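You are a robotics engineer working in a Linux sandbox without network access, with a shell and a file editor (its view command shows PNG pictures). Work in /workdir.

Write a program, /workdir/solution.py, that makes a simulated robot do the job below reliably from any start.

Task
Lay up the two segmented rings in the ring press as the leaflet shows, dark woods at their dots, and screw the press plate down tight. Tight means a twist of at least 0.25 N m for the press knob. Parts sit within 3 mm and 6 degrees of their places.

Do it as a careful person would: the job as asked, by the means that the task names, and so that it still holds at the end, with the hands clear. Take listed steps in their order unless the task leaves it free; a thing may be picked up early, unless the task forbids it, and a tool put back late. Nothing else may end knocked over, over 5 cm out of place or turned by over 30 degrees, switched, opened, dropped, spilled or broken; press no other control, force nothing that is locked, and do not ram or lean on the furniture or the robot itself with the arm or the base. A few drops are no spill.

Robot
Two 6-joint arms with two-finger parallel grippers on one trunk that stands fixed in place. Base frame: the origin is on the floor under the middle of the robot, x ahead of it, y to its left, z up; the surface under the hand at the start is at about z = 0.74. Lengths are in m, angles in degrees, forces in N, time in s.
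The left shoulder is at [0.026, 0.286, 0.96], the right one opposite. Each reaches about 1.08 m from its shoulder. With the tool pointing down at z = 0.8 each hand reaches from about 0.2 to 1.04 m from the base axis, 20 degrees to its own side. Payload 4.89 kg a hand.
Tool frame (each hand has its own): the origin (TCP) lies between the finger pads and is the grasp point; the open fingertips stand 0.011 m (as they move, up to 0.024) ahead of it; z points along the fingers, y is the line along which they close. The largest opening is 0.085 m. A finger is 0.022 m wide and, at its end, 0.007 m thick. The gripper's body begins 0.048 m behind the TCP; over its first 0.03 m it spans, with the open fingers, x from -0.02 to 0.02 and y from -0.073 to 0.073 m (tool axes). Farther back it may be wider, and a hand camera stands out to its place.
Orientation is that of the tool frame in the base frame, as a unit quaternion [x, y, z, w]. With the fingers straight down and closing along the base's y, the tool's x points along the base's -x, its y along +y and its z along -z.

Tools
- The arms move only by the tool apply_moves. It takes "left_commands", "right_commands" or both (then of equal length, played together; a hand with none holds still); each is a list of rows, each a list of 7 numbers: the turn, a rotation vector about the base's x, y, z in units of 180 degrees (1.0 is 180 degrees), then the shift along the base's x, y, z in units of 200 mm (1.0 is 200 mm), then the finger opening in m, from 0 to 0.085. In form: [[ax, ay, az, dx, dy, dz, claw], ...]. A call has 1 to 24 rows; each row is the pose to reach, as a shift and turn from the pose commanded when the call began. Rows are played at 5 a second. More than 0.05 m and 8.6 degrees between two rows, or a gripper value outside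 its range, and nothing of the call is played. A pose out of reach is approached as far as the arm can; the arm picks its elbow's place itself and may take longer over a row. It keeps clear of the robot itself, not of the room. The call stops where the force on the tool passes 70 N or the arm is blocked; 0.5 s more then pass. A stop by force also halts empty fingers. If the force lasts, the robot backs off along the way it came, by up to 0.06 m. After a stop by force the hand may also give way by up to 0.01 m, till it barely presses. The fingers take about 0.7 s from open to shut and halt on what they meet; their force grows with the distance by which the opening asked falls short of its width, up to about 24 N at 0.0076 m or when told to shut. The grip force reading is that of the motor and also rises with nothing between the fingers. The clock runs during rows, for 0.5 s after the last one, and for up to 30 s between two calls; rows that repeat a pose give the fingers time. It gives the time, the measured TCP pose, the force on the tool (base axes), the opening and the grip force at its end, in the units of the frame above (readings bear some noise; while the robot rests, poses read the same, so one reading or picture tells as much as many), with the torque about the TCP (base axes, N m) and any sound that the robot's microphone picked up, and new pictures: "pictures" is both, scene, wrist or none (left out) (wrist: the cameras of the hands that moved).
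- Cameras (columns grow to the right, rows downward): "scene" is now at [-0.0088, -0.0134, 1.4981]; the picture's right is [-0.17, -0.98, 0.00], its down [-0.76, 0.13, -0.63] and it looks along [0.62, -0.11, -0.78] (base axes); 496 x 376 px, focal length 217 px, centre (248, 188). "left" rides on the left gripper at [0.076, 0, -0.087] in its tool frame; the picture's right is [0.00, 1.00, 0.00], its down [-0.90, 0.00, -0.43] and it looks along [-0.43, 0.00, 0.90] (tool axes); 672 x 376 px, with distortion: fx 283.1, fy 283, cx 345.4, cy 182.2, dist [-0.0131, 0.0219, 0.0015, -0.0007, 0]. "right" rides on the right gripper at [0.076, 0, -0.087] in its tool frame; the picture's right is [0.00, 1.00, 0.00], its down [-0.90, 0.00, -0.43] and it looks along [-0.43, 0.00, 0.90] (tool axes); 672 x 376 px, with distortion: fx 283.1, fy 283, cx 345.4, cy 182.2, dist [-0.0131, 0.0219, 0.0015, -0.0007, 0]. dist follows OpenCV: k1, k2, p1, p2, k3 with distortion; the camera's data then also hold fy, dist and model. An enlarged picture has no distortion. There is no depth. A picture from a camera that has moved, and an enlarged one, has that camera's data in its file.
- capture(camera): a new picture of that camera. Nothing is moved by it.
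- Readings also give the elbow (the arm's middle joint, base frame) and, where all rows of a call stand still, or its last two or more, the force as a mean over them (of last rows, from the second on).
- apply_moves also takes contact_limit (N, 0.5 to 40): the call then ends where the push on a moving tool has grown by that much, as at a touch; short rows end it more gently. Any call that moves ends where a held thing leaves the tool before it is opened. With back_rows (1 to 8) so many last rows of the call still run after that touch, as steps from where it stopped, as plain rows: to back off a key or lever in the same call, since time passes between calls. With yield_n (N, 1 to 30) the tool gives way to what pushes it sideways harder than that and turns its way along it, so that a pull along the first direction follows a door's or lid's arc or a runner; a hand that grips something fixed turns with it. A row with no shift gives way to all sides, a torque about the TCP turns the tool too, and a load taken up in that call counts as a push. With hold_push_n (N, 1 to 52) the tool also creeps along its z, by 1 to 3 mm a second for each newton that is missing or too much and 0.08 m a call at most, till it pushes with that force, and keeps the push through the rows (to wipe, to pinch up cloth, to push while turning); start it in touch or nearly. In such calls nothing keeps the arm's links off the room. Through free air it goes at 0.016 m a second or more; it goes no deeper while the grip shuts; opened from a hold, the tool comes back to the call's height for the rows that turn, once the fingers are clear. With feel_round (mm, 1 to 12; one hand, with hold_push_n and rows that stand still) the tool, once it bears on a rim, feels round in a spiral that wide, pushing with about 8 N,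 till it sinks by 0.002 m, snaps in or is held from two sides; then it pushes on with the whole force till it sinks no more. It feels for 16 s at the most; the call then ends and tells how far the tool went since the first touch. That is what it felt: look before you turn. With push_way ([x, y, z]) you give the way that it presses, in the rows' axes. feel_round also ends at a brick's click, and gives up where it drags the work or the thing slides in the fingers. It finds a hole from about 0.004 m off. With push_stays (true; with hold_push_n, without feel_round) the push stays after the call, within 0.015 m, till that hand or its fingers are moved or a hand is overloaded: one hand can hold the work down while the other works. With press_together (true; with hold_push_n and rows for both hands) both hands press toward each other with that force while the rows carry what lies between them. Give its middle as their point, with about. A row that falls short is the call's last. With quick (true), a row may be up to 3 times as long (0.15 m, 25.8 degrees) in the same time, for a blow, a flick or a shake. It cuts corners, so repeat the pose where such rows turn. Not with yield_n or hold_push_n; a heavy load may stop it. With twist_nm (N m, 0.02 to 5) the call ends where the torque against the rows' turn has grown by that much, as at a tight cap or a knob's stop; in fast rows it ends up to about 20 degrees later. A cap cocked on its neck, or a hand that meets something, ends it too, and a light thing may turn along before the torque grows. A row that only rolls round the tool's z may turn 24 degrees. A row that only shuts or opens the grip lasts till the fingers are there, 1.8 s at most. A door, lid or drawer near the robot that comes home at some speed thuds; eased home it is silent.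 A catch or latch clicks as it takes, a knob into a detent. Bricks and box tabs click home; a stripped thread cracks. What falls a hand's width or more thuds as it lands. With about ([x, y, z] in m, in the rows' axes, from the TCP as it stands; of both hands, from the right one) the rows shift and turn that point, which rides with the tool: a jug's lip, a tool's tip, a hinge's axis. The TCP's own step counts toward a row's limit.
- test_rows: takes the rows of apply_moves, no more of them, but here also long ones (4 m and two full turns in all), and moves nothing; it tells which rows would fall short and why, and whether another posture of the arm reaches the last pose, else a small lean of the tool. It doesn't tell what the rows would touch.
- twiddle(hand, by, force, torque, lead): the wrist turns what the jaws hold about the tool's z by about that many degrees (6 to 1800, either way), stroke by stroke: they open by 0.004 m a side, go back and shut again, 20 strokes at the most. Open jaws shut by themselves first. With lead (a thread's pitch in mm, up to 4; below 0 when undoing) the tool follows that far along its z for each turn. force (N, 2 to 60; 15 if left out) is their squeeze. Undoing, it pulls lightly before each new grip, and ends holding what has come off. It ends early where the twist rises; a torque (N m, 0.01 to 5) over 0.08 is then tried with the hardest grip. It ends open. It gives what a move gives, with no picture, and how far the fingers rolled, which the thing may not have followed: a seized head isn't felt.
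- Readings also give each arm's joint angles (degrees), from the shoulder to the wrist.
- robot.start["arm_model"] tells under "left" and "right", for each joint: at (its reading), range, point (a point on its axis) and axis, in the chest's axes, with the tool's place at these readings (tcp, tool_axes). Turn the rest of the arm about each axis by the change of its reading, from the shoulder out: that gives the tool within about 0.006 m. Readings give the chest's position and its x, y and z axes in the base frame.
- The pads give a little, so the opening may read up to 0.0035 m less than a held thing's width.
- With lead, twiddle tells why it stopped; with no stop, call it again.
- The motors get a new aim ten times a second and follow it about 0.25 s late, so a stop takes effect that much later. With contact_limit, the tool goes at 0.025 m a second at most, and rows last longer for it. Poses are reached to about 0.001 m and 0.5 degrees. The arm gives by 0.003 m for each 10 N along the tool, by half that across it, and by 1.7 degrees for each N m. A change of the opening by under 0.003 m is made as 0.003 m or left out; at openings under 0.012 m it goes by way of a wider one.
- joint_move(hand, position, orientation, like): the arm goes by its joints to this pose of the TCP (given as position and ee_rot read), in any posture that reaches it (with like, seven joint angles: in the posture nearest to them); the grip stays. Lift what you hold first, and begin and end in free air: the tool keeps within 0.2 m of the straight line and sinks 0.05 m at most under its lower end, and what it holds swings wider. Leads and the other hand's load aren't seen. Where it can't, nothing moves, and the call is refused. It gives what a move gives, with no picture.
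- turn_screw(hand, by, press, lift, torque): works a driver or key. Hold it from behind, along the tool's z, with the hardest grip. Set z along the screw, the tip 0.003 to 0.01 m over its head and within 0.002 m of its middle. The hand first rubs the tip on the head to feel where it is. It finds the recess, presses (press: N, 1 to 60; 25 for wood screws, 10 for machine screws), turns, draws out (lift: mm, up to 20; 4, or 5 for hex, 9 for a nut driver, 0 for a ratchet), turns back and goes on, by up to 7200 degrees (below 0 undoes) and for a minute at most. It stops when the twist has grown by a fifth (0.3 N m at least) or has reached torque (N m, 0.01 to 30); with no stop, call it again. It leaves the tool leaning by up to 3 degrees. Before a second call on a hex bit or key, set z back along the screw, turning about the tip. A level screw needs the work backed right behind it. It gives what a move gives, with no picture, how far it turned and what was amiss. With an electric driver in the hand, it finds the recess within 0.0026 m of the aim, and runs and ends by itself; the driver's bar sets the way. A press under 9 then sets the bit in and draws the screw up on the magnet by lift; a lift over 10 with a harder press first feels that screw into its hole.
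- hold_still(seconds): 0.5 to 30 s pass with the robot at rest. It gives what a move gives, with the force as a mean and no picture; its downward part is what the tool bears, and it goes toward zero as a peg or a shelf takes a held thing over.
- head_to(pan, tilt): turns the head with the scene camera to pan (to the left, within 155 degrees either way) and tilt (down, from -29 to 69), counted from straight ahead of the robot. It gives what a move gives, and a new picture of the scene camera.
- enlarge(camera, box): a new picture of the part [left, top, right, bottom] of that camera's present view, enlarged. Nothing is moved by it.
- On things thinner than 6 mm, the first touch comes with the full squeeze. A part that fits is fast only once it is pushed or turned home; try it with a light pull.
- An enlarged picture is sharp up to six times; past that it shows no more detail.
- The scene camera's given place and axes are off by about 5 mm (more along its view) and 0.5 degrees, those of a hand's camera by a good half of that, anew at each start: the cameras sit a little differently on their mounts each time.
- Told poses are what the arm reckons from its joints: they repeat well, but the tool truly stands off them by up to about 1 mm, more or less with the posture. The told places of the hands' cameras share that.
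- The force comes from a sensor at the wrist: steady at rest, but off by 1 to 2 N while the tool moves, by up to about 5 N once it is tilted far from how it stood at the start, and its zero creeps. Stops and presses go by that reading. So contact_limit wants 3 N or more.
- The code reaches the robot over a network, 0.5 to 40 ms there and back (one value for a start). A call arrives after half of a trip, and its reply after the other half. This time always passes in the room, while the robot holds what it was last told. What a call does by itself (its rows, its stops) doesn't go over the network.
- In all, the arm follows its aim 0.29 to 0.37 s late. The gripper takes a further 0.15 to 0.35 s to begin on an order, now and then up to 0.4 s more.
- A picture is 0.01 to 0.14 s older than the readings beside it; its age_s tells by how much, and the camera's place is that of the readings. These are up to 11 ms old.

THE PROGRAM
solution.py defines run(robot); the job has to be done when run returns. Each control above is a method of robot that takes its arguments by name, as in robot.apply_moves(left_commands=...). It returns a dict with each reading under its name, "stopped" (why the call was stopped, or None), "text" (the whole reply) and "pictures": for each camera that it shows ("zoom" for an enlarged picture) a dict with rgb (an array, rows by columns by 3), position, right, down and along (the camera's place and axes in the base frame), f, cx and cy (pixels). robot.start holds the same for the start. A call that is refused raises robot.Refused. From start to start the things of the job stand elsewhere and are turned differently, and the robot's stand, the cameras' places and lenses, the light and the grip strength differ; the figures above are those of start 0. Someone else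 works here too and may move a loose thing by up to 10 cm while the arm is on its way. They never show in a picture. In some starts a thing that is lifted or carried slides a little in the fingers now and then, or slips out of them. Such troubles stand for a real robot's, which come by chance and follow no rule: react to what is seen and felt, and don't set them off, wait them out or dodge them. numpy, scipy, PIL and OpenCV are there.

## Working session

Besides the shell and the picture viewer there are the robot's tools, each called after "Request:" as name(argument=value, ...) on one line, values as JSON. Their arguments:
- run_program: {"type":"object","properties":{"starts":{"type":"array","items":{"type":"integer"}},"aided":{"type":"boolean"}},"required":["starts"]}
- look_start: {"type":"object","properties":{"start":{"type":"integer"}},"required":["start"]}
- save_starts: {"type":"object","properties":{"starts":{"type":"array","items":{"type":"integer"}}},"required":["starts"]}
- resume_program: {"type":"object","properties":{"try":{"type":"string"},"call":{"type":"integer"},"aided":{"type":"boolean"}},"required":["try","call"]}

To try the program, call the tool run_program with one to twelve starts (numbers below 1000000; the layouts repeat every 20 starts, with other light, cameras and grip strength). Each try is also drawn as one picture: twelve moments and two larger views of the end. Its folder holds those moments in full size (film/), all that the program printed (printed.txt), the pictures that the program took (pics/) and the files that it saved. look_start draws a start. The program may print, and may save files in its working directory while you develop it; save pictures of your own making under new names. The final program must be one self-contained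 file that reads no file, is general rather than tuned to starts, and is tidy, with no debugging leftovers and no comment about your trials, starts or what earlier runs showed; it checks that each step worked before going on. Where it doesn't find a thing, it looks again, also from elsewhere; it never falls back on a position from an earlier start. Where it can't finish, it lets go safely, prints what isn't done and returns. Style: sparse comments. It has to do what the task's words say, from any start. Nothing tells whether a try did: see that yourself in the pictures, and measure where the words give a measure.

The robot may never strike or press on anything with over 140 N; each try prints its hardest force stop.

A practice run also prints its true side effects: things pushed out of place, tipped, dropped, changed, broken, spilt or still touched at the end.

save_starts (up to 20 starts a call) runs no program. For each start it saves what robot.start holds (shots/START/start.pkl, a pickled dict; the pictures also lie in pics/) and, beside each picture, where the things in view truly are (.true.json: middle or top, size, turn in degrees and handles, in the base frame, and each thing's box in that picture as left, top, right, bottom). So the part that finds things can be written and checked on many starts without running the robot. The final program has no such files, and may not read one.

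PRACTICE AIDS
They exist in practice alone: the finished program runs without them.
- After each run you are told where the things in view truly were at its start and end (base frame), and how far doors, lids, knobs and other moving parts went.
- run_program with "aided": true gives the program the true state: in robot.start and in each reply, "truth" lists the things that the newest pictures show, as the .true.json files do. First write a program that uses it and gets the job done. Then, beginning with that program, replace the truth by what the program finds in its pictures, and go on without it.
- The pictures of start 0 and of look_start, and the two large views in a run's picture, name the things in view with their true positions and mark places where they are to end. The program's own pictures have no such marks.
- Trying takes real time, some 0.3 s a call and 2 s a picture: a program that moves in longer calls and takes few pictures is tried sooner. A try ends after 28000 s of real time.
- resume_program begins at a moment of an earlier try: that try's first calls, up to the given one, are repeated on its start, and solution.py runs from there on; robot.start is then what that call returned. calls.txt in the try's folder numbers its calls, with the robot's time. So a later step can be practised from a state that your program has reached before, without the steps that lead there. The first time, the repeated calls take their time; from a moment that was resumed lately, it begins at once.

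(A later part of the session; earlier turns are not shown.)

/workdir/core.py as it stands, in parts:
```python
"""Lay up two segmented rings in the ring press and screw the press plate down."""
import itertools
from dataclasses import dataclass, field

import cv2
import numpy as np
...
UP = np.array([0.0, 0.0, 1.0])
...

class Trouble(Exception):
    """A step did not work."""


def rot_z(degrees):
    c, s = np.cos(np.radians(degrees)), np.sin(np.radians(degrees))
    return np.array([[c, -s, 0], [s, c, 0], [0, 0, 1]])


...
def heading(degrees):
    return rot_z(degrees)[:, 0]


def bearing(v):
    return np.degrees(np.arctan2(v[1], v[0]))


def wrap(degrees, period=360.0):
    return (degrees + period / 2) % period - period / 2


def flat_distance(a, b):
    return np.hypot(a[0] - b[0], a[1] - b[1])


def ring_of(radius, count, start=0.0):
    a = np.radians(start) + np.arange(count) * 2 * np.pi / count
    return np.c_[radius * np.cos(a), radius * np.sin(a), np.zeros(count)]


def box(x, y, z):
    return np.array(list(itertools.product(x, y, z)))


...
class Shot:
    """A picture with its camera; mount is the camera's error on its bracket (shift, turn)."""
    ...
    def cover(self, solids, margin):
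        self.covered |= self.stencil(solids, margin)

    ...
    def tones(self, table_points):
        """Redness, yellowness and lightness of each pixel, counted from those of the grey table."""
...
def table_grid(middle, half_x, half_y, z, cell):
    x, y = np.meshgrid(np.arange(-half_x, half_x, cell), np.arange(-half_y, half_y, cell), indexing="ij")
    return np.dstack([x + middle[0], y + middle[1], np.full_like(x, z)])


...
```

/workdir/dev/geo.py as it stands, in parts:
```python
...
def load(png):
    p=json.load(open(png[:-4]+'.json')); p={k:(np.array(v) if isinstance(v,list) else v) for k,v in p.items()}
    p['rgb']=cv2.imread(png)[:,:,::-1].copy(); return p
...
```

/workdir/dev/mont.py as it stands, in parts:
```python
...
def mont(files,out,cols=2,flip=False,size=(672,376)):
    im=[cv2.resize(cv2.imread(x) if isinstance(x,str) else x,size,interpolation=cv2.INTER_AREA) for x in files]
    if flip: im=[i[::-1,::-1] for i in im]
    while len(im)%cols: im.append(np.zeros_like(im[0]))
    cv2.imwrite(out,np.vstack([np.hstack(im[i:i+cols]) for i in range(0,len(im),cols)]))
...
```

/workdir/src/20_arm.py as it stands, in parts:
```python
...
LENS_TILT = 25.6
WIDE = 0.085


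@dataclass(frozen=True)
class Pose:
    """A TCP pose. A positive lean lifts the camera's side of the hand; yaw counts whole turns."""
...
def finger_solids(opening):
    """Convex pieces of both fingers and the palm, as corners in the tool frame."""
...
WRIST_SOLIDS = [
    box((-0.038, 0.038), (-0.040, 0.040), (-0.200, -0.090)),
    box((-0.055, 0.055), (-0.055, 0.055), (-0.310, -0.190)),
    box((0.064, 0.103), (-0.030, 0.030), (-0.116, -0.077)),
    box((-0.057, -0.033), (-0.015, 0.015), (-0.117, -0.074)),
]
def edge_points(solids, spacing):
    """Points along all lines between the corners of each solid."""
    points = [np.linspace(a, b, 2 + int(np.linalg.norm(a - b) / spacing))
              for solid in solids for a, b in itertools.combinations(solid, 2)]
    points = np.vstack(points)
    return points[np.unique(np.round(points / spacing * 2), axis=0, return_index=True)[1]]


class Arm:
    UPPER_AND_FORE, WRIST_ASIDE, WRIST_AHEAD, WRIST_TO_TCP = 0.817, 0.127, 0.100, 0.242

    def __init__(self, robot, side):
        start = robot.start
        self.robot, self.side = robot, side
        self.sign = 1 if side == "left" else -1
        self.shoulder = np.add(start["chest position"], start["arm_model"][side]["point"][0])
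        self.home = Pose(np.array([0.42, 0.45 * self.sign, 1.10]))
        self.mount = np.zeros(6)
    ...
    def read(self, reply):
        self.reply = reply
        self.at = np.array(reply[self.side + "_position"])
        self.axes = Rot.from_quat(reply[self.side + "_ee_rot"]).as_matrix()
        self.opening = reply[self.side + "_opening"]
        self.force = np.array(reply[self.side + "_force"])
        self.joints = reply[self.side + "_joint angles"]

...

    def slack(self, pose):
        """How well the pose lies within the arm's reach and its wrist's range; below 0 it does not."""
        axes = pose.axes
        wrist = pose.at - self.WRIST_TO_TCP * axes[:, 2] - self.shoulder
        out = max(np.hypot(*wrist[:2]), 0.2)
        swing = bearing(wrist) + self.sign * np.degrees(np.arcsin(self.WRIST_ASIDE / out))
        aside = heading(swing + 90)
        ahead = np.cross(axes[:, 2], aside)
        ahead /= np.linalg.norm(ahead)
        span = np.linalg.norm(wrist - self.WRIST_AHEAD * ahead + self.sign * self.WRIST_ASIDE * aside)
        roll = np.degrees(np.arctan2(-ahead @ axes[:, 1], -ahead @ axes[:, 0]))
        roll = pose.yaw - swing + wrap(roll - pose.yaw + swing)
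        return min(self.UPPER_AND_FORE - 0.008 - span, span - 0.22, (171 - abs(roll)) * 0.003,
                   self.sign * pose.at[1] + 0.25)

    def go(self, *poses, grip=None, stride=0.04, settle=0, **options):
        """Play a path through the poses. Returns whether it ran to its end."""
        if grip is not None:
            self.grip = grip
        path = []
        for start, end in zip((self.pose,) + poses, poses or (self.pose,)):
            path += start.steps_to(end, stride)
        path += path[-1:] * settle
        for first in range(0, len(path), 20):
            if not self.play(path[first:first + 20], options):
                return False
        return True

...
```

```bash
cd /workdir; cat src/30_shot.py src/40_parts.py
```

```text
# ---------------------------------------------------------------- pictures

class Shot:
    """A picture with its camera; mount is the camera's error on its bracket (shift, turn)."""

    def __init__(self, picture, mount=np.zeros(6)):
        self.rgb = cv2.GaussianBlur(np.asarray(picture["rgb"], np.float32), (0, 0), 0.8)
        self.size = np.array(self.rgb.shape[1::-1])
        self.focal = np.array([picture["f"], picture.get("fy", picture["f"])])
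        self.centre = np.array([picture["cx"], picture["cy"]]) - 0.5
        self.distortion = picture.get("dist")
        self.told_at = np.array(picture["position"])
        self.told_axes = Rot.from_matrix(np.c_[picture["right"], picture["down"], picture["along"]]).as_matrix()
        self.covered = np.zeros(self.rgb.shape[:2], np.uint8)
        self.remount(mount)

    def remount(self, mount):
        self.at = self.told_at + self.told_axes @ mount[:3]
        self.axes = self.told_axes @ Rot.from_rotvec(mount[3:]).as_matrix()

    def project(self, points):
        local = (points - self.at) @ self.axes
        xy = np.clip(local[..., :2] / np.maximum(local[..., 2:], 0.01), -4, 4)
        if self.distortion is not None:
            k1, k2, p1, p2, k3 = self.distortion
            x, y = xy[..., 0], xy[..., 1]
            r = np.minimum(x * x + y * y, 2.5)
            gain = 1 + r * (k1 + r * (k2 + r * k3))
            xy = np.stack([x * gain + 2 * p1 * x * y + p2 * (r + 2 * x * x),
                           y * gain + 2 * p2 * x * y + p1 * (r + 2 * y * y)], -1)
        return xy * self.focal + self.centre

    def on_level(self, uv, z):
        """About where a pixel's ray meets the level z; the lens's distortion is left out."""
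        ray = self.axes @ np.append((uv - self.centre) / self.focal, 1)
        return self.at + ray * (z - self.at[2]) / min(ray[2], -0.05)

    def pixels_per_metre(self, point):
        return self.focal[0] / max((point - self.at) @ self.axes[:, 2], 0.02)

    def stencil(self, solids, margin=0.0):
        mask = np.zeros_like(self.covered)
        for solid in solids:
            hull = cv2.convexHull(np.round(self.project(solid) * 8).astype(np.int32))
            cv2.fillConvexPoly(mask, hull, 1, shift=3)
            if margin:
                width = int(2 * margin * self.pixels_per_metre(solid.mean(0))) + 1
                cv2.polylines(mask, [hull], True, 1, width, shift=3)
        return mask

    def cover(self, solids, margin):
        self.covered |= self.stencil(solids, margin)

    def sample(self, image, uv):
        flat = uv.reshape(-1, uv.shape[-2], 2).astype(np.float32)
        values = cv2.remap(image, flat[..., 0], flat[..., 1], cv2.INTER_LINEAR, borderMode=cv2.BORDER_REPLICATE)
        return values.reshape(uv.shape[:-1] + image.shape[2:])

    def sees(self, uv, mask=None):
        inside = ((uv > 2) & (uv < self.size - 3)).all(-1)
        covered = self.covered if mask is None else self.covered | mask
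        return inside & (self.sample(covered, uv) == 0)

    def tones(self, table_points):
        """Redness, yellowness and lightness of each pixel, counted from those of the grey table."""
        log = np.log(self.rgb + 4)
        tones = np.dstack([log[..., 0] - log[..., 1], log[..., 1] - log[..., 2], log.mean(2)])
        uv = self.project(table_points)
        seen = self.sample(tones, uv)[self.sees(uv)]
        grey = np.array([0.01, 0.03, np.median(tones[..., 2])])
        for spread in (0.16, 0.10, 0.06):
            near = seen[np.linalg.norm(seen[:, :2] - grey[:2], axis=1) < spread]
            if len(near) > 10:
                grey = np.median(near, 0)
        return tones - grey.astype(np.float32)

    def nearest_edges(self, uv, normals, reach):
        """Offsets along the normals to the clearest edges within reach pixels, and their contrast."""
        along = np.arange(-reach - 1.5, reach + 1.51, 0.5)
        profile = self.sample(np.sqrt(self.rgb), uv[:, None] + normals[:, None] * along[:, None])
        contrast = np.linalg.norm(profile[:, 4:] - profile[:, :-4], axis=2)
        along = along[2:-2]
        middle = contrast[:, 1:-1]
        peaks = (middle >= contrast[:, :-2]) & (middle >= contrast[:, 2:])
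        best = (peaks * np.sqrt(middle) * np.exp(-(along[1:-1] / reach) ** 2)).argmax(1)
        rows = np.arange(len(uv))
        before, top, after = (contrast[rows, best + k] for k in range(3))
        fine = np.clip(0.5 * (before - after) / (before - 2 * top + after - 1e-6), -1, 1)
        return along[best + 1] + 0.5 * fine, top * peaks[rows, best]


def table_grid(middle, half_x, half_y, z, cell):
    x, y = np.meshgrid(np.arange(-half_x, half_x, cell), np.arange(-half_y, half_y, cell), indexing="ij")
    return np.dstack([x + middle[0], y + middle[1], np.full_like(x, z)])


def circle_edges(middle, radius, count=20):
    """Edges are arrays of points, each with a second point a little way along the edge."""
    return np.stack([ring_of(radius, count), ring_of(radius, count, 1.0)], 1) + middle


def line_edges(a, b, count=8):
    shares = np.linspace(0.1, 0.9, count)[:, None, None] + np.array([[0.0], [0.01]])
    return a + shares * (b - a)


def fit_edges(views, start, spread, reaches):
    """Fit parameters so that model edges fall on picture edges.

    views: (shot, mask, edges) each, with edges(parameters) giving the model's edges for that shot.
    spread: how far each parameter may be expected from its start. reaches: search widths in pixels.
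    Returns the parameters and, for each view, which edge points were seen and which were met.
    """
    start, spread = np.array(start, float), np.array(spread, float)
    x = start.copy()
    for reach in reaches:
        slopes, gaps, weights, report = [], [], [], []
        for shot, mask, edges in views:
            trials = [shot.project(edges(x + nudge)[:, 0]) for nudge in np.diag(spread * 1e-2)]
            ends = shot.project(edges(x))
            uv, tangents = ends[:, 0], ends[:, 1] - ends[:, 0]
            normals = tangents[:, ::-1] * [1, -1] / (np.linalg.norm(tangents, axis=1, keepdims=True) + 1e-9)
            gap, contrast = shot.nearest_edges(uv, normals, reach)
            seen = shot.sees(uv, mask)
            slopes.append(np.array([((t - uv) * normals).sum(1) * 1e2 for t in trials]).T)
            gaps.append(gap)
            weights.append(seen * np.clip((contrast - 0.12) / 0.6, 0, 1))
            report.append((seen, seen & (contrast > 0.2) & (np.abs(gap) < 1.0)))
        slope, gap, weight = np.vstack(slopes), np.concatenate(gaps), np.concatenate(weights)
        step = np.zeros(len(x))
        for softness in (0.6, 0.3, 0.15, 0.15):
            w = weight / (1 + ((gap - slope @ step) / max(0.4, softness * reach)) ** 2)
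            step = np.linalg.solve(slope.T @ (slope * w[:, None]) + np.eye(len(x)),
                                   slope.T @ (w * gap) - (x - start) / spread)
        x += step * spread
    return x, report


# ---------------------------------------------------------------- the press

def octagon(apothem, yaw):
    return ring_of(apothem / np.cos(np.pi / 8), 8, yaw + 22.5)


def press_edges(x):
    """Edges of the dots and the fence; x is the middle of the base's top and the angle of a brown dot."""
    middle, yaw = x[:3], x[3]
    dots = np.vstack([ring_of(BROWN_DOT_AT, 4, yaw), ring_of(PURPLE_DOT_AT, 4, yaw + 22.5)]) + middle
    edges = [circle_edges(dot, DOT_R, 16) for dot in dots]
    for apothem in (FENCE_OUT, FENCE_TOP_IN):
        corners = octagon(apothem, yaw) + middle + FENCE_H * UP
        edges += [line_edges(corners[i - 1], corners[i], 6) for i in range(8)]
    return np.vstack(edges)


def spot_press(shot):
    """The best match of the empty press in a picture: its score and pose."""
    cell, z = 0.0025, TABLE_GUESS + BASE_H
    grid = table_grid((0.68, 0.0), 0.45, 0.55, z, cell)
    uv = shot.project(grid)
    tones = shot.sample(shot.tones(grid[::6, ::6]), uv) * shot.sees(uv)[..., None]
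    wood = (np.clip(tones[..., 1], -0.2, 0.35) * (tones[..., 2] > -0.35)).astype(np.float32)
    patch = table_grid((0, 0), 0.115, 0.115, 0.0, cell)
    best = (-1.0, None)
    for yaw in range(-45, 45, 3):
        local = patch @ rot_z(yaw)
        model = (np.abs(local).max(2) < BASE_HALF).astype(np.float32)
        apothem = (local @ ring_of(1, 8).T).max(2)
        model[(apothem > FENCE_IN) & (apothem < FENCE_OUT)] = 0.3
        for dot in np.vstack([ring_of(BROWN_DOT_AT, 4), ring_of(PURPLE_DOT_AT, 4, 22.5)]):
            model[np.linalg.norm(local - dot, axis=2) < DOT_R] = -0.3
        match = cv2.matchTemplate(wood, model, cv2.TM_CCOEFF_NORMED)
        match *= cv2.matchTemplate(wood, model, cv2.TM_CCOEFF) > 0.1 * model.var() * model.size
        i, j = np.unravel_index(match.argmax(), match.shape)
        if match[i, j] > best[0]:
            best = (match[i, j], np.append(grid[i, j] - patch[0, 0], yaw))
    return best


def fit_press(shot, guess, spread, reaches, mask=None):
    """The press's pose as this picture shows it, and the share of its visible edges that were met."""
    pose, [(seen, met)] = fit_edges([(shot, mask, press_edges)], guess, spread, reaches)
    return pose, met.sum() / max(seen.sum(), 40)


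def calibrate(shots, guess):
    """The press's pose and the camera's mounting error, from pictures at different turns of the hand."""
    def edges_for(shot):
        def edges(x):
            shot.remount(x[4:])
            return press_edges(x[:4])
        return edges

    spread = [0.01, 0.01, 0.003, 3] + [0.003] * 3 + [0.005] * 3
    x, report = fit_edges([(shot, None, edges_for(shot)) for shot in shots],
                          np.append(guess, np.zeros(6)), spread, (7, 5, 4, 3, 2, 2, 2))
    for shot in shots:
        shot.remount(x[4:])
    seen, met = (sum(r[k].sum() for r in report) for k in (0, 1))
    return x[:4], x[4:], met / max(seen, 200)


# ---------------------------------------------------------------- the parts

# Tones of lit, shaded and glossy faces, as Shot.tones counts them.
PALETTE = [
    ("table", 0, 0, 0.2), ("table", 0, 0, -0.2), ("table", 0.01, 0.01, -0.6), ("table", 0.02, 0.02, -1.1),
    ("walnut", 0.25, 0.21, -0.36), ("walnut", 0.19, 0.12, -0.86), ("walnut", 0.17, 0.13, -0.05),
    ("maple", 0.09, 0.22, 0.52), ("maple", 0.11, 0.21, -0.15),
    ("purpleheart", 0.50, -0.31, -0.22), ("purpleheart", 0.34, -0.21, -0.78), ("purpleheart", 0.28, -0.17, 0.0),
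    ("cherry", 0.53, 0.40, -0.12), ("cherry", 0.46, 0.29, -0.63), ("cherry", 0.38, 0.27, 0.1),
    ("knob", 0.95, 0.11, -0.45), ("knob", 0.62, 0.06, -0.4),
    ("washer", 0.03, 0.07, 0.55),
    ("plate", 0.17, 0.34, 0.1), ("plate", 0.18, 0.32, -0.4),
]
KINDS = list(dict.fromkeys(entry[0] for entry in PALETTE))


def name_pixels(tones):
    """The index in KINDS of what each pixel looks most like."""
    tones = cv2.GaussianBlur(tones, (0, 0), 0.8)
    distances = [(((tones - np.float32(entry[1:])) / np.float32([0.06, 0.06, 0.25])) ** 2).sum(2)
                 for entry in PALETTE]
    return np.array([KINDS.index(entry[0]) for entry in PALETTE], np.uint8)[np.argmin(distances, 0)]


def prism(outline, low, high):
    return np.vstack([outline + low * UP, outline + high * UP])


def trapezoid(wood):
    """A segment's outline; its x points to the long side."""
    long, half = SEG_LENGTH[wood] / 2, SEG_W / 2
    short = long - SEG_W * np.tan(np.pi / 8)
    return np.array([[half, -long, 0], [half, long, 0], [-half, short, 0], [-half, -short, 0]])


def star_edges(z):
    a = np.arange(0, 2 * np.pi, np.pi / 24)[:, None] + [0, 0.01]
    r = KNOB_R + KNOB_LOBE * np.cos(6 * a)
    return np.dstack([r * np.cos(a), r * np.sin(a), np.full_like(a, z)])


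@dataclass(eq=False)
class Part:
    """A loose part; at is the middle of its underside."""
    kind: str
    at: np.ndarray
    axes: np.ndarray = field(default_factory=lambda: np.eye(3))
    score: float = 0.0

    @property
    def yaw(self):
        return bearing(self.axes[:, 0])

    @property
    def tilt(self):
        return np.degrees(np.arccos(np.clip(self.axes[2, 2], -1, 1)))

    @property
    def middle(self):
        return self.to_base(HEIGHT[self.kind] / 2 * UP)

    def to_base(self, points):
        return points @ self.axes.T + self.at

    def solids(self):
        if self.kind == "plate":
            own = [prism(ring_of(PLATE_R, 24), 0, PLATE_H), prism(ring_of(HUB_R, 12), PLATE_H, HUB_TOP)]
        elif self.kind == "washer":
            own = [prism(ring_of(WASHER_R, 16), 0, WASHER_H)]
        elif self.kind == "knob":
            own = [prism(ring_of(KNOB_R + KNOB_LOBE / 2, 12), KNOB_NECK, KNOB_H),
                   prism(ring_of(0.011, 12), 0, KNOB_NECK)]
        else:
            own = [prism(trapezoid(self.kind), 0, SEG_H)]
        return [self.to_base(solid) for solid in own]

    def edges(self, eye):
        """The part's edges that show from the eye, in its own frame."""
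        eye = (eye - self.at) @ self.axes

        def near_side(edges):
            outward = np.cross(edges[:, 1] - edges[:, 0], UP)
            sight = eye - edges[:, 0]
            return edges[(outward * sight).sum(1) > 0.1 * np.linalg.norm(outward, axis=1) * np.linalg.norm(sight, axis=1)]

        if self.kind == "plate":
            return np.vstack([circle_edges(PLATE_H * UP, PLATE_R, 60), near_side(circle_edges(0 * UP, PLATE_R, 60)),
                              circle_edges(HUB_TOP * UP, HUB_R, 30), circle_edges(HUB_TOP * UP, BORE_R, 10)])
        if self.kind == "washer":
            top = (WASHER_H - 0.0007) * UP
            return np.vstack([circle_edges(top, WASHER_R, 36), circle_edges(top, BORE_R, 12),
                              near_side(circle_edges(0.0008 * UP, WASHER_R, 36))])
        if self.kind == "knob":
            return np.vstack([star_edges(KNOB_H), near_side(star_edges(KNOB_NECK))])
        corners = prism(trapezoid(self.kind), 0, SEG_H)
        faces = [(3, 2, 1, 0), (4, 5, 6, 7)] + [(i, (i + 1) % 4, (i + 1) % 4 + 4, i + 4) for i in range(4)]
        pairs = set()
        for face in faces:
            a, b, c = corners[list(face[:3])]
            outward = np.cross(b - a, c - b)
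            if outward @ (eye - a) > 0.06 * np.linalg.norm(outward) * np.linalg.norm(eye - a):
                pairs |= {tuple(sorted((face[i - 1], face[i]))) for i in range(4)}
        return np.vstack([line_edges(corners[i], corners[j], 4 if j - i == 4 else 10) for i, j in sorted(pairs)])

    def shifted(self, x):
        """The part moved by x[:3] and turned about its middle by the rotation vector x[3:], in degrees."""
        turn = Rot.from_rotvec(x[3:], degrees=True).as_matrix()
        return Part(self.kind, self.middle + x[:3] + turn @ (self.at - self.middle), turn @ self.axes)


def fit_part(shot, guess, freedoms, reaches, mask=None):
    """Fit a part to a picture. Each row of freedoms is a likely change of its pose, as Part.shifted takes it."""
    freedoms = np.array(freedoms, float)
    part, x = guess, np.zeros(len(freedoms))
    for stage in (reaches[:-2], reaches[-2:]):
        if stage:
            edges = part.edges(shot.at)
            view = (shot, mask, lambda v: guess.shifted(v @ freedoms).to_base(edges))
            x, [(seen, met)] = fit_edges([view], x, np.ones(len(x)), stage)
            part = guess.shifted(x @ freedoms)
    part.score = met.sum() / max(seen.sum(), 0.5 * len(seen))
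    return part


def sliding(shift, turn):
    """The freedoms of a part that lies flat."""
    return np.diag([shift, shift, 0, 0, 0, turn])[[0, 1, 5]]


def outline_match(shot, names, kind, around, floor, ignore):
    """The pose near a point at which a part's silhouette best fills the pixels of its kind, and how well."""
    cell = 0.003 if kind == "plate" else 0.001 if kind == "washer" else 0.0015
    half = 32 * cell
    top = floor + HEIGHT[kind]
    grid = table_grid(around, half + 20 * cell, half + 20 * cell, top, cell)
    uv = shot.project(grid)
    alike = shot.sample((names == KINDS.index(kind)).astype(np.float32), uv)
    votes = ((2 * alike - 1) * shot.sees(uv, ignore)).astype(np.float32)
    best = (-1.0, None)
    for yaw in range(0, 360, 10) if kind in LAYUP else [0]:
        part = Part(kind, np.append(around[:2], floor), rot_z(yaw))
        model = np.zeros((64, 64), np.uint8)
        for solid in part.solids():
            cast = shot.at + (solid - shot.at) * ((top - shot.at[2]) / (solid[:, 2:] - shot.at[2]))
            corners = ((cast[:, :2] - around[:2] + half) / cell)[:, ::-1]
            cv2.fillConvexPoly(model, cv2.convexHull(np.round(corners * 8).astype(np.int32)), 1, shift=3)
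        halo = cv2.dilate(model, np.ones((7, 7), np.uint8)) - model
        weights = (0.6 * model / model.sum() - 0.4 * halo / halo.sum()).astype(np.float32)
        match = cv2.matchTemplate(votes, weights, cv2.TM_CCORR)
        i, j = np.unravel_index(match.argmax(), match.shape)
        if match[i, j] > best[0]:
            best = (match[i, j], Part(kind, np.append(grid[i + 32, j + 32, :2], floor), rot_z(yaw)))
    return best


def find_parts(shot, names, kind, floor, ignore):
    """All parts of a kind that lie flat on the level floor and show well enough in the picture."""
    mask = ((names == KINDS.index(kind)) & (shot.covered == 0) & (ignore == 0)).astype(np.uint8)
    mask = cv2.morphologyEx(mask, cv2.MORPH_OPEN, np.ones((3, 3), np.uint8))
    area = {"plate": 0.015, "washer": 0.00055, "knob": 0.0014}.get(kind, 0.0011)
    found = []
    for _ in range(12):
        count, blobs, stats, centres = cv2.connectedComponentsWithStats(mask)
        spots = [shot.on_level(centre, floor + HEIGHT[kind]) for centre in centres[1:]]
        sizes = [stats[i + 1, cv2.CC_STAT_AREA] / shot.pixels_per_metre(spot) ** 2 / area for i, spot in enumerate(spots)]
        fitting = [i for i, size in enumerate(sizes) if 0.3 < size < (7 if kind in LAYUP else 3)]
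        if not fitting:
            break
        i = max(fitting, key=sizes.__getitem__)
        match, part = outline_match(shot, names, kind, spots[i], floor, ignore | shot.stencil(
            [solid for other in found for solid in other.solids()]))
        if match > 0.55:
            part = settle_on_edges(shot, part, 0.004, ignore)
        if match > 0.55 and part.score > 0.45:
            part.score = (part.score + match) / 2
            found.append(part)
            mask &= 1 - shot.stencil(part.solids(), 0.003)
        else:
            mask[blobs == i + 1] = 0
    return found


def settle_on_edges(shot, guess, doubt, mask=None):
    """Refine the pose of a part that lies flat and may be off by about doubt."""
    reach = max(3.0, doubt * shot.pixels_per_metre(guess.at))
    reaches = (reach, 0.7 * reach, max(2.5, 0.4 * reach), 2, 2)
    turns = (0, 20, 40) if guess.kind == "knob" else (0,)
    fits = [fit_part(shot, guess.shifted(np.array([0, 0, 0, 0, 0, turn])), sliding(doubt, 8), reaches, mask)
            for turn in turns]
    return max(fits, key=lambda part: part.score)
```

```bash
cd /workdir; cat dev/t_survey.py dev/mont.py dev/geo.py dev/t_det.py; ls runs/009_start8 runs/009_start8/pics | head -120
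```

```text
import pickle
np.set_printoptions(precision=4,suppress=True,linewidth=150)
def eye(point, target, yaw, lean): return pose_with(LENS, target, yaw, lean)
def run(robot):
    arms=[Arm(robot,s) for s in ('left','right')]
    shots=[a.framed(robot.start['pictures'][a.side]) for a in arms]+[Shot(robot.start['pictures']['scene'])]
    found=[spot_press(s) for s in shots]
    print([(round(float(a),2),b) for a,b in found])
    score,press=max(found,key=lambda f:f[0])
    for a in arms: a.go(a.home)
    rec=[]
    for a in arms:
        shots=[]
        def take(pose,grip):
            ok=a.go(pose,grip=grip,settle=1)
            if not ok: print('short',a.side,pose,a.slack(pose),a.reply['text'][-300:])
            r=robot.capture(camera=a.side); rec.append((a.side,r['pictures'][a.side],a.at,a.axes,a.opening))
            return a.framed(r['pictures'][a.side])
        s=a.sign
        for yaw,lean in ((s*60,15),(-s*110,15),(-s*20,-20)):
            look=Pose(press[:3],yaw,lean).axes@rot_y(-LENS_TILT+8)[:,2]
            p=pose_with(LENS,press[:3]-0.25*look,yaw,lean)
            shots.append(take(p,WIDE)); print(a.side,p.at,round(a.slack(p),3),a.joints)
        shots.append(take(Pose(press[:3]+0.14*UP,-s*20,0),WIDE))
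        g,q=fit_press(shots[0],press,[0.01,0.01,0.002,3],(10,7,5,3,2))
        pr,a.mount,q2=calibrate(shots,g); print(a.side,'cal',g,round(q,2),pr,a.mount,round(q2,2))
        for sh in shots:
            l,q=fit_press(sh,pr,[0.002,0.002,0.001,0.5],(3,2,2)); print('   ',((l-pr)*[1e3,1e3,1e3,1]).round(2),round(q,2))
        for dx,lean in ((0.06,-12),(-0.02,3),(-0.12,12),(-0.21,22)):
            take(pose_with(LENS,np.array([press[0]+dx,press[1]+s*0.17,1.05]),0,lean),0.0)
        rec.append((a.side,pr,a.mount))
        a.go(a.home,grip=WIDE)
    pickle.dump(rec,open('rec.pkl','wb'))
import cv2,sys,numpy as np
def mont(files,out,cols=2,flip=False,size=(672,376)):
    im=[cv2.resize(cv2.imread(x) if isinstance(x,str) else x,size,interpolation=cv2.INTER_AREA) for x in files]
    if flip: im=[i[::-1,::-1] for i in im]
    while len(im)%cols: im.append(np.zeros_like(im[0]))
    cv2.imwrite(out,np.vstack([np.hstack(im[i:i+cols]) for i in range(0,len(im),cols)]))
if __name__=='__main__':
    mont(sys.argv[3:],sys.argv[1],int(sys.argv[2]))
import numpy as np, cv2, json, glob
from scipy.spatial.transform import Rotation as Rot
from scipy.optimize import least_squares
from scipy import ndimage as ndi
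def load(png):
    p=json.load(open(png[:-4]+'.json')); p={k:(np.array(v) if isinstance(v,list) else v) for k,v in p.items()}
    p['rgb']=cv2.imread(png)[:,:,::-1].copy(); return p
HALF=0.5
def cam(p,cal):
    A=np.array([p['right'],p['down'],p['along']]).T
    A=Rot.from_matrix(A).as_matrix()
    return p['position']+A@cal[:3], A@Rot.from_rotvec(cal[3:6]).as_matrix()
def project(p,X,cal=np.zeros(6)):
    c,A=cam(p,cal); q=(np.asarray(X)-c)@A; x=q[...,0]/q[...,2]; y=q[...,1]/q[...,2]
    if 'dist' in p:
        k1,k2,p1,p2,k3=p['dist']; r=x*x+y*y; g=1+r*(k1+r*(k2+r*k3))
        x,y=x*g+2*p1*x*y+p2*(r+2*x*x), y*g+p1*(r+2*y*y)+2*p2*x*y
    return np.stack([p['cx']+p['f']*x-HALF,p['cy']+p.get('fy',p['f'])*y-HALF],-1)
def onplane(p,uv,z,cal=np.zeros(6)):
    c,A=cam(p,cal); uv=np.asarray(uv,float)
    d=np.stack([(uv[...,0]+HALF-p['cx'])/p['f'],(uv[...,1]+HALF-p['cy'])/p['f'],np.ones(uv.shape[:-1])],-1)@A.T
    return c+d*((z-c[2])/d[...,2])[...,None]
def edges(p,uv,nrm,rng):
    img=cv2.GaussianBlur(p['rgb'].astype(np.float32),(0,0),0.8)
    s=np.arange(-rng-1,rng+1.01,0.25)
    q=(uv[:,None]+nrm[:,None]*s[None,:,None]).astype(np.float32)
    v=cv2.remap(img,q[...,0],q[...,1],cv2.INTER_CUBIC,borderMode=cv2.BORDER_REPLICATE)
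    g=np.linalg.norm(v[:,8:]-v[:,:-8],axis=2); s=s[4:-4]
    i=g.argmax(1).clip(1,len(s)-2); k=np.arange(len(i))
    a,b,c=g[k,i-1],g[k,i],g[k,i+1]
    off=s[i]+0.25*np.clip(0.5*(a-c)/(a-2*b+c-1e-6),-1,1)
    H,W=img.shape[:2]
    ok=(uv[:,0]>rng)&(uv[:,0]<W-rng)&(uv[:,1]>rng)&(uv[:,1]<H-rng)&(b>6)&(np.abs(off)<rng-0.3)
    return uv+nrm*off[:,None],ok
def fit(pics,model,x0,rngs=(8,5,3,2,2),verbose=True,prior=100):
    """model(x,i)->(X,T,cal)"""
    x=np.array(x0,float)
    for rng in rngs:
        obs=[]
        for i,p in enumerate(pics):
            X,T,cal=model(x,i); uv=project(p,X,cal); t=project(p,X+1e-4*T,cal)-uv
            t/=np.linalg.norm(t,axis=1)[:,None]; n=t[:,::-1]*[1,-1]
            q,ok=edges(p,uv,n,rng); obs.append((q,n,ok))
        def res(x):
            o=[]
            for i,(p,(q,n,ok)) in enumerate(zip(pics,obs)):
                X,T,cal=model(x,i); o.append((((project(p,X,cal)-q)*n).sum(1))[ok])
            return np.concatenate(o+[(x-x0)*prior])
        r=least_squares(res,x,loss='cauchy',f_scale=max(0.3,rng/6),x_scale=1e-3); x=r.x
    if verbose: print('median res',np.median(np.abs(r.fun)),len(r.fun))
    return x
def circle(c,r,n=24):
    a=np.arange(n)*2*np.pi/n
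    return np.array(c)+r*np.c_[np.cos(a),np.sin(a),0*a], np.c_[-np.sin(a),np.cos(a),0*a]
def line(a,b,n=10,m=0.08):
    a,b=np.array(a),np.array(b); s=np.linspace(m,1-m,n)[:,None]
    return a+s*(b-a), np.tile((b-a)/np.linalg.norm(b-a),(n,1))
def poly(c,ap,k,rot,n=10):
    a=rot+(np.arange(k+1)+0.5)*2*np.pi/k; V=np.array(c)+ap/np.cos(np.pi/k)*np.c_[np.cos(a),np.sin(a),0*a]
    return [line(V[i],V[i+1],n) for i in range(k)]
def cat(L): return np.vstack([l[0] for l in L]),np.vstack([l[1] for l in L])
def draw(p,X,cal,k=2):
    im=cv2.resize(p['rgb'][:,:,::-1],None,fx=k,fy=k,interpolation=cv2.INTER_CUBIC)
    for u in project(p,X,cal): cv2.circle(im,tuple(((u+0.5)*k-0.5).round().astype(int)),1,(0,255,0),-1)
    return im
import sys; sys.path.insert(0,'/workdir')
import core as S, pickle, json, numpy as np, cv2, time
np.set_printoptions(precision=3,suppress=True,linewidth=170)
pics=[]; E=[]; t0=time.time(); SC=[]
for s in range(20):
    d=pickle.load(open(f'shots/{s}/start.pkl','rb'))
    class R: start=d
    C=np.load('dev/pressxy.npy')[s]; out=''
    for c in ('left','right'):
        a=S.Arm(R,c); sh=a.framed(d['pictures'][c]); N=S.name_pixels(sh.tones(S.table_grid(C,0.3,0.3,0.74,0.015)))
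        ign=sh.stencil([C+S.box((-.1,.1),(-.1,.1),(-0.018,0))],0.002)
        T=json.load(open(f'shots/{s}/pics/000_{c}.true.json'))['things']; hit=set(); im=d['pictures'][c]['rgb'][:,:,::-1].copy()
        for kind in S.KINDS[1:]:
            for p in S.find_parts(sh,N,kind,0.74,ign):
                rel=p.at-C
                if abs(rel[0])>0.4 or abs(rel[1])>0.42: continue
                for u in sh.project(p.to_base(p.edges(sh.at)[:,0])): cv2.circle(im,tuple(u.round().astype(int)),0,(0,255,0))
                if kind not in S.LAYUP: out+=f' {c[0]}:{kind[:2]}({rel[0]:.2f},{rel[1]:.2f}){p.score:.2f}'; continue
                i=min(range(len(T)),key=lambda i:S.flat_distance(T[i]['centre'],p.at)); t=T[i]; hit.add(i)
                e=(S.flat_distance(t['centre'],p.at),abs(S.wrap(p.yaw-t['yaw']))); E.append(e); SC.append(p.score)
                if e[0]>0.008 or e[1]>5 or not t['name'].startswith(kind): print('  BAD',s,c,kind,t['name'],rel,np.array(e),round(p.score,2))
        for i,t in enumerate(T):
            q=S.Part(t['name'].split()[0],np.array(t['centre'])-[0,0,.01],S.rot_z(t['yaw']))
            if i not in hit and sh.sees(sh.project(q.solids()[0])).all(): print('  MISS',s,c,t['name'],t['centre']-C,t['box'])
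        cv2.imwrite(f'pics/det_{s}_{c}.png',im)
    print(s,out)
print(len(E),np.percentile(E,[50,90,99],axis=0),np.percentile(SC,[1,10,50]),time.time()-t0)
runs/009_start8:
calls.txt
film
film.png
pics
printed.txt
rec.pkl
solution.py

runs/009_start8/pics:
000_left.json
000_left.png
000_right.json
000_right.png
000_scene.json
000_scene.png
005_left.json
005_left.png
009_left.json
009_left.png
011_left.json
011_left.png
014_left.json
014_left.png
016_left.json
016_left.png
018_left.json
018_left.png
021_left.json
021_left.png
023_left.json
023_left.png
027_right.json
027_right.png
029_right.json
029_right.png
031_right.json
031_right.png
034_right.json
034_right.png
036_right.json
036_right.png
038_right.json
038_right.png
041_right.json
041_right.png
043_right.json
043_right.png
```

```bash
cd /workdir; cat runs/009_start8/printed.txt | cut -c1-220; python dev/mont.py pics/m.png 2 runs/009_start8/pics/{016,018,021,023,036,038,041,043}_*.png
```

```text
[(0.47, array([0.77 , 0.04 , 0.758, 0.   ])), (0.46, array([0.7725, 0.045 , 0.758 , 0.    ])), (0.74, array([0.77 , 0.04 , 0.758, 0.   ]))]
left [0.7898 0.0743 0.904 ] 0.079 [11.5, 49.4, 0.0, 54.0, 98.4, 75.7, 70.9]
left [0.7565 0.0028 0.904 ] 0.07 [25.9, 51.6, 0.0, 50.7, 100.6, 105.2, -83.7]
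left [0.7217 0.0576 0.9003] 0.227 [18.2, 34.2, 0.0, 89.8, 144.1, 89.2, -1.7]
left cal [0.7725 0.0468 0.7578 0.0787] 0.43 [0.771  0.0459 0.7581 0.221 ] [ 0.0011 -0.0028  0.0022 -0.0011  0.001   0.0017] 0.9
    [ 0.    0.12 -0.25  0.02] 0.9
    [ 0.08 -0.02  0.21 -0.  ] 0.92
    [ 0.02 -0.22 -0.09 -0.03] 0.89
    [-0.1   0.07  0.09 -0.04] 0.9
right [0.7898 0.0057 0.904 ] 0.049 [16.9, 55.2, 0.0, 43.5, 95.1, 75.4, 76.4]
short right Pose(at=array([0.7565, 0.0772, 0.904 ]), yaw=110, lean=15) 0.022078277237094213 s the arm can: row 9 (row 9: joint 3 at its end (1 is at the shoulder); short by 0.004 m and 8.0 degrees)
right joints allow a turn about the tool's z of: [150.0, -190.0]
chest position: [-0.0, 0.0001, 0.96]
chest axes: [[1.0, 0.0, 0.0], [0.0, 1.0, 0.0], [0.0, 0.0, 1.0]]
head pan, tilt: [-1.4, 35.4]
right [0.7565 0.0772 0.904 ] 0.022 [21.5, 74.5, 0.0, 2.7, 63.3, 84.7, 19.1]
right [0.7217 0.0224 0.9003] 0.184 [24.8, 39.4, 0.0, 80.5, 140.0, 92.1, 4.3]
right cal [ 0.772   0.0421  0.7534 -0.3321] 0.9 [ 0.7702  0.0442  0.7582 -0.2731] [ 0.0001 -0.0014 -0.0054  0.0015 -0.002  -0.0017] 0.9
    [-0.03  0.01  0.01  0.02] 0.9
    [ 0.13  0.06 -0.07 -0.  ] 0.91
    [ 0.05  0.05  0.06 -0.02] 0.91
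    [-0.16 -0.09 -0.15  0.  ] 0.9
```

View /workdir/pics/m.png

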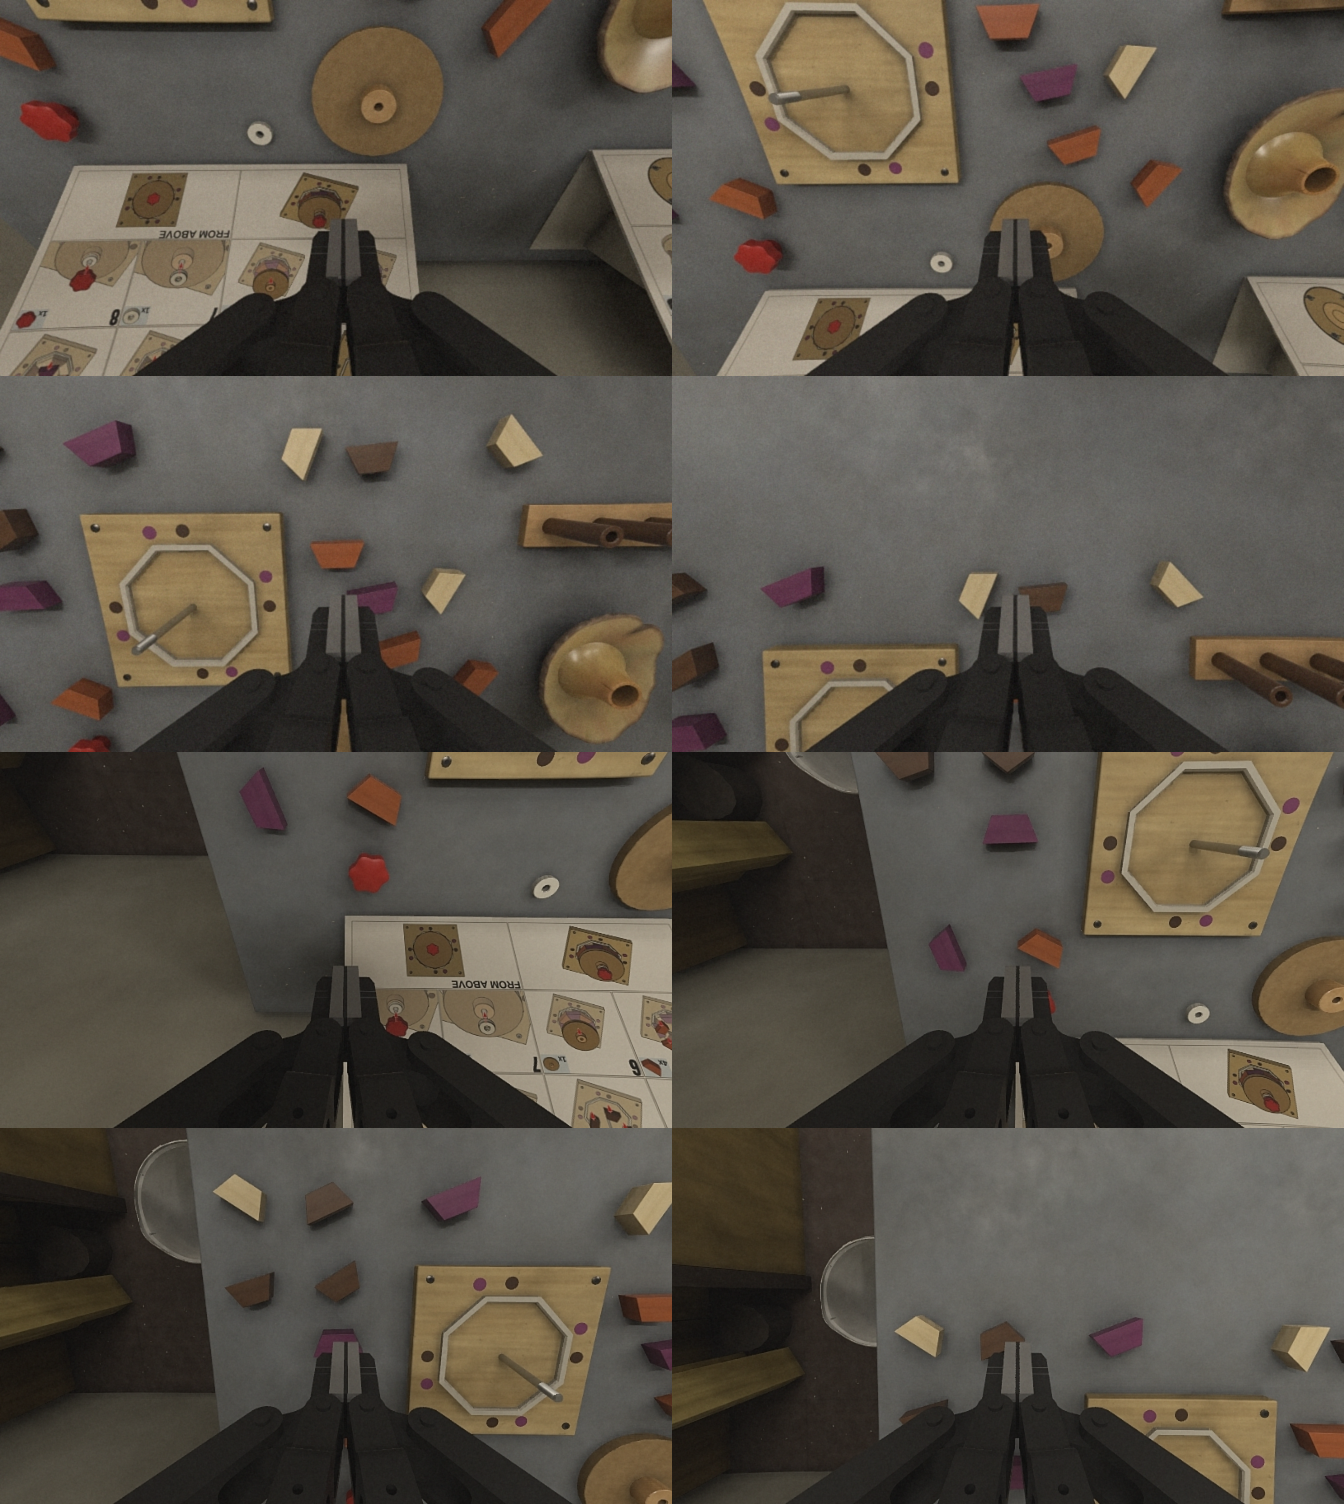

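View /workdir/start0/pics/000_scene.png

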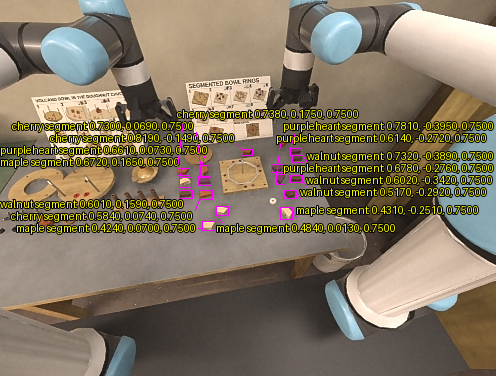

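```bash
cd /workdir; python - <<'EOF'
import re
p='src/10_head.py'; s=open(p).read()
s=s.replace('''import itertools
from dataclasses import dataclass, field
''','''import itertools
from dataclasses import dataclass, field
from functools import cached_property, lru_cache
''').replace('''from scipy.spatial.transform import Rotation as Rot
''','''from scipy.spatial import ConvexHull
from scipy.spatial.transform import Rotation as Rot
''').replace('''class Trouble(Exception):
    """A step did not work."""
''','''class Setback(Exception):
    """A step did not work, but may be tried again."""


class Trouble(Exception):
    """The job cannot go on."""
''')
open(p,'w').write(s)

p='src/20_arm.py'; s=open(p).read()
s=s.replace('''    box((-0.055, 0.055), (-0.055, 0.055), (-0.310, -0.190)),
''','')
s=s.replace('''class Arm:
''','''@lru_cache(maxsize=None)
def hand_points(opening):
    return np.vstack([edge_points(finger_solids(opening), 0.005), edge_points(WRIST_SOLIDS, 0.015)])


class Arm:
''')
old=s[s.index('    def slack(self, pose):'):s.index('    def go(self')]
new='''    def wrist(self, pose):
        """The wrist's three corners from the hand back, and the bearing of the arm."""
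        along = pose.axes[:, 2]
        first = pose.at - self.WRIST_TO_TCP * along
        out = max(flat_distance(first, self.shoulder), 0.2)
        swing = bearing(first - self.shoulder) + self.sign * np.degrees(np.arcsin(self.WRIST_ASIDE / out))
        aside = heading(swing + 90)
        ahead = np.array([-along[2] * aside[1], along[2] * aside[0], along[0] * aside[1] - along[1] * aside[0]])
        second = first - self.WRIST_AHEAD * ahead / np.linalg.norm(ahead)
        return first, second, second + self.sign * self.WRIST_ASIDE * aside, swing

    def slack(self, pose):
        """How well the pose lies within the arm's reach and its wrist's range; below 0 it does not."""
        first, second, third, swing = self.wrist(pose)
        span = np.linalg.norm(third - self.shoulder)
        roll = -bearing((first - second) @ pose.axes * [-1, 1, 1])
        roll = pose.yaw - swing + wrap(roll - pose.yaw + swing)
        return min(self.UPPER_AND_FORE - 0.008 - span, span - 0.22, (171 - abs(roll)) * 0.003,
                   self.sign * pose.at[1] + 0.25)

    def unwound(self, pose):
        """The same pose with the whole turns that suit the wrist."""
        swing = self.wrist(pose)[3]
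        return Pose(pose.at, swing + wrap(pose.yaw - swing), pose.lean)

    def body(self, pose, opening):
        """Points on the hand and the wrist's housings."""
        first, second, third, _ = self.wrist(pose)
        knuckles = np.array([pose.at - 0.19 * pose.axes[:, 2], first, first + 0.2 * (first - second),
                             second, (second + third) / 2, third])
        return np.vstack([hand_points(round(opening, 3)) @ pose.axes.T + pose.at,
                          (knuckles[:, None] + 0.056 * BALL).reshape(-1, 3)])

'''
s=s.replace(old,new)
s=s.replace('''WIDE = 0.085
''','''WIDE = 0.085
BALL = np.vstack([ring_of(1, 16), ring_of(0.87, 12) - 0.5 * UP, ring_of(0.5, 8) - 0.87 * UP, [-UP]])
''')
s=s.replace('''    @property
    def axes(self):
        return rot_z(self.yaw)''','''    @cached_property
    def axes(self):
        return rot_z(self.yaw)''')
open(p,'w').write(s)
EOF
cp core.py /tmp/old_core.py; cat src/*.py > core.py; python - <<'EOF'
import sys,pickle,numpy as np,time
sys.path[:0]=['/workdir','/tmp']
import core as S, old_core as O
class R: start=pickle.load(open('/workdir/shots/0/start.pkl','rb'))
rng=np.random.default_rng(0); e=0
for side in ('left','right'):
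    a,b=S.Arm(R,side),O.Arm(R,side)
    for i in range(500):
        v=(np.array([rng.uniform(.3,1),rng.uniform(-.3,.3),.8]),rng.uniform(-200,200),rng.uniform(-40,40))
        e=max(e,abs(a.slack(S.Pose(*v))-b.slack(O.Pose(*v))))
print(e,len(S.hand_points(0.04)))
print(R.start['arm_model']['left'])
EOF
```

```text
3.469446951953614e-16 2525
{'at': [14.39, 4.79, 0.0, 88.24, 93.08, 89.98, 14.36], 'range': [[-170.0, 170.0], [-95.0, 112.0], [0.0, 0.0], [2.0, 164.0], [-66.0, 273.0], [-170.0, 170.0], [-175.0, 175.0]], 'point': [[0.06, 0.42, 0.0], [0.0257, 0.2863, 0.0], [0.0257, 0.2863, 0.0], [0.0926, 0.4044, 0.4235], [0.4718, 0.3071, 0.4028], [0.4402, 0.1841, 0.4028], [0.5372, 0.1592, 0.3028]], 'axis': [[0.0, 0.0, -1.0], [0.2486, 0.9686, 0.0], [0.0, 0.0, 0.0], [0.2486, 0.9686, 0.0], [-0.2486, -0.9686, 0.0], [0.9686, -0.2486, 0.0007], [-0.0006, 0.0005, 1.0]], 'slides': [False, False, False, False, False, False, False], 'tcp': [0.5373, 0.1591, 0.1608], 'tool_axes': [[-1.0, 0.0006, -0.0006], [0.0006, 1.0, -0.0005], [0.0006, -0.0005, -1.0]]}
```

```bash
cd /workdir; cat > dev/t_bare.py <<'EOF'
import sys; sys.path.insert(0,'/workdir'); sys.path.insert(0,'/workdir/dev')
import core as S, pickle, numpy as np, cv2
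from mont import mont
out=[]
for run in ('009_start8','009_start4'):
    rec=pickle.load(open(f'runs/{run}/rec.pkl','rb'))
    C=[r[1] for r in rec if len(r)==3][0]
    for r in rec:
        if len(r)==3 or r[4]>0.01: continue
        sh=S.Shot(r[1]); sh.cover([r[2]+s@r[3].T for s in S.finger_solids(r[4])],0.002)
        T=sh.tones(S.table_grid(C,0.3,0.3,0.74,0.015))
        T=cv2.GaussianBlur(T,(0,0),1.5)
        g=np.hypot(cv2.Sobel(T[...,2],-1,1,0),cv2.Sobel(T[...,2],-1,0,1))/8
        grey=(np.hypot(T[...,0],T[...,1])<0.07)
        im=r[1]['rgb'][:,:,::-1].copy()
        ok=(grey&(g<0.025)&(sh.covered==0)).astype(np.uint8)
        ok=cv2.morphologyEx(ok,cv2.MORPH_OPEN,np.ones((5,5),np.uint8))
        n,lab=cv2.connectedComponents(ok,connectivity=4)
        col=np.random.default_rng(1).integers(0,255,(n,3)); col[0]=0
        im=np.where(lab[...,None]>0,0.4*im+0.6*col[lab],im).astype(np.uint8)
        out.append(im)
mont(out,'pics/m.png',4,size=(448,251))
EOF
python dev/t_bare.py
```

```text
(no output)
```

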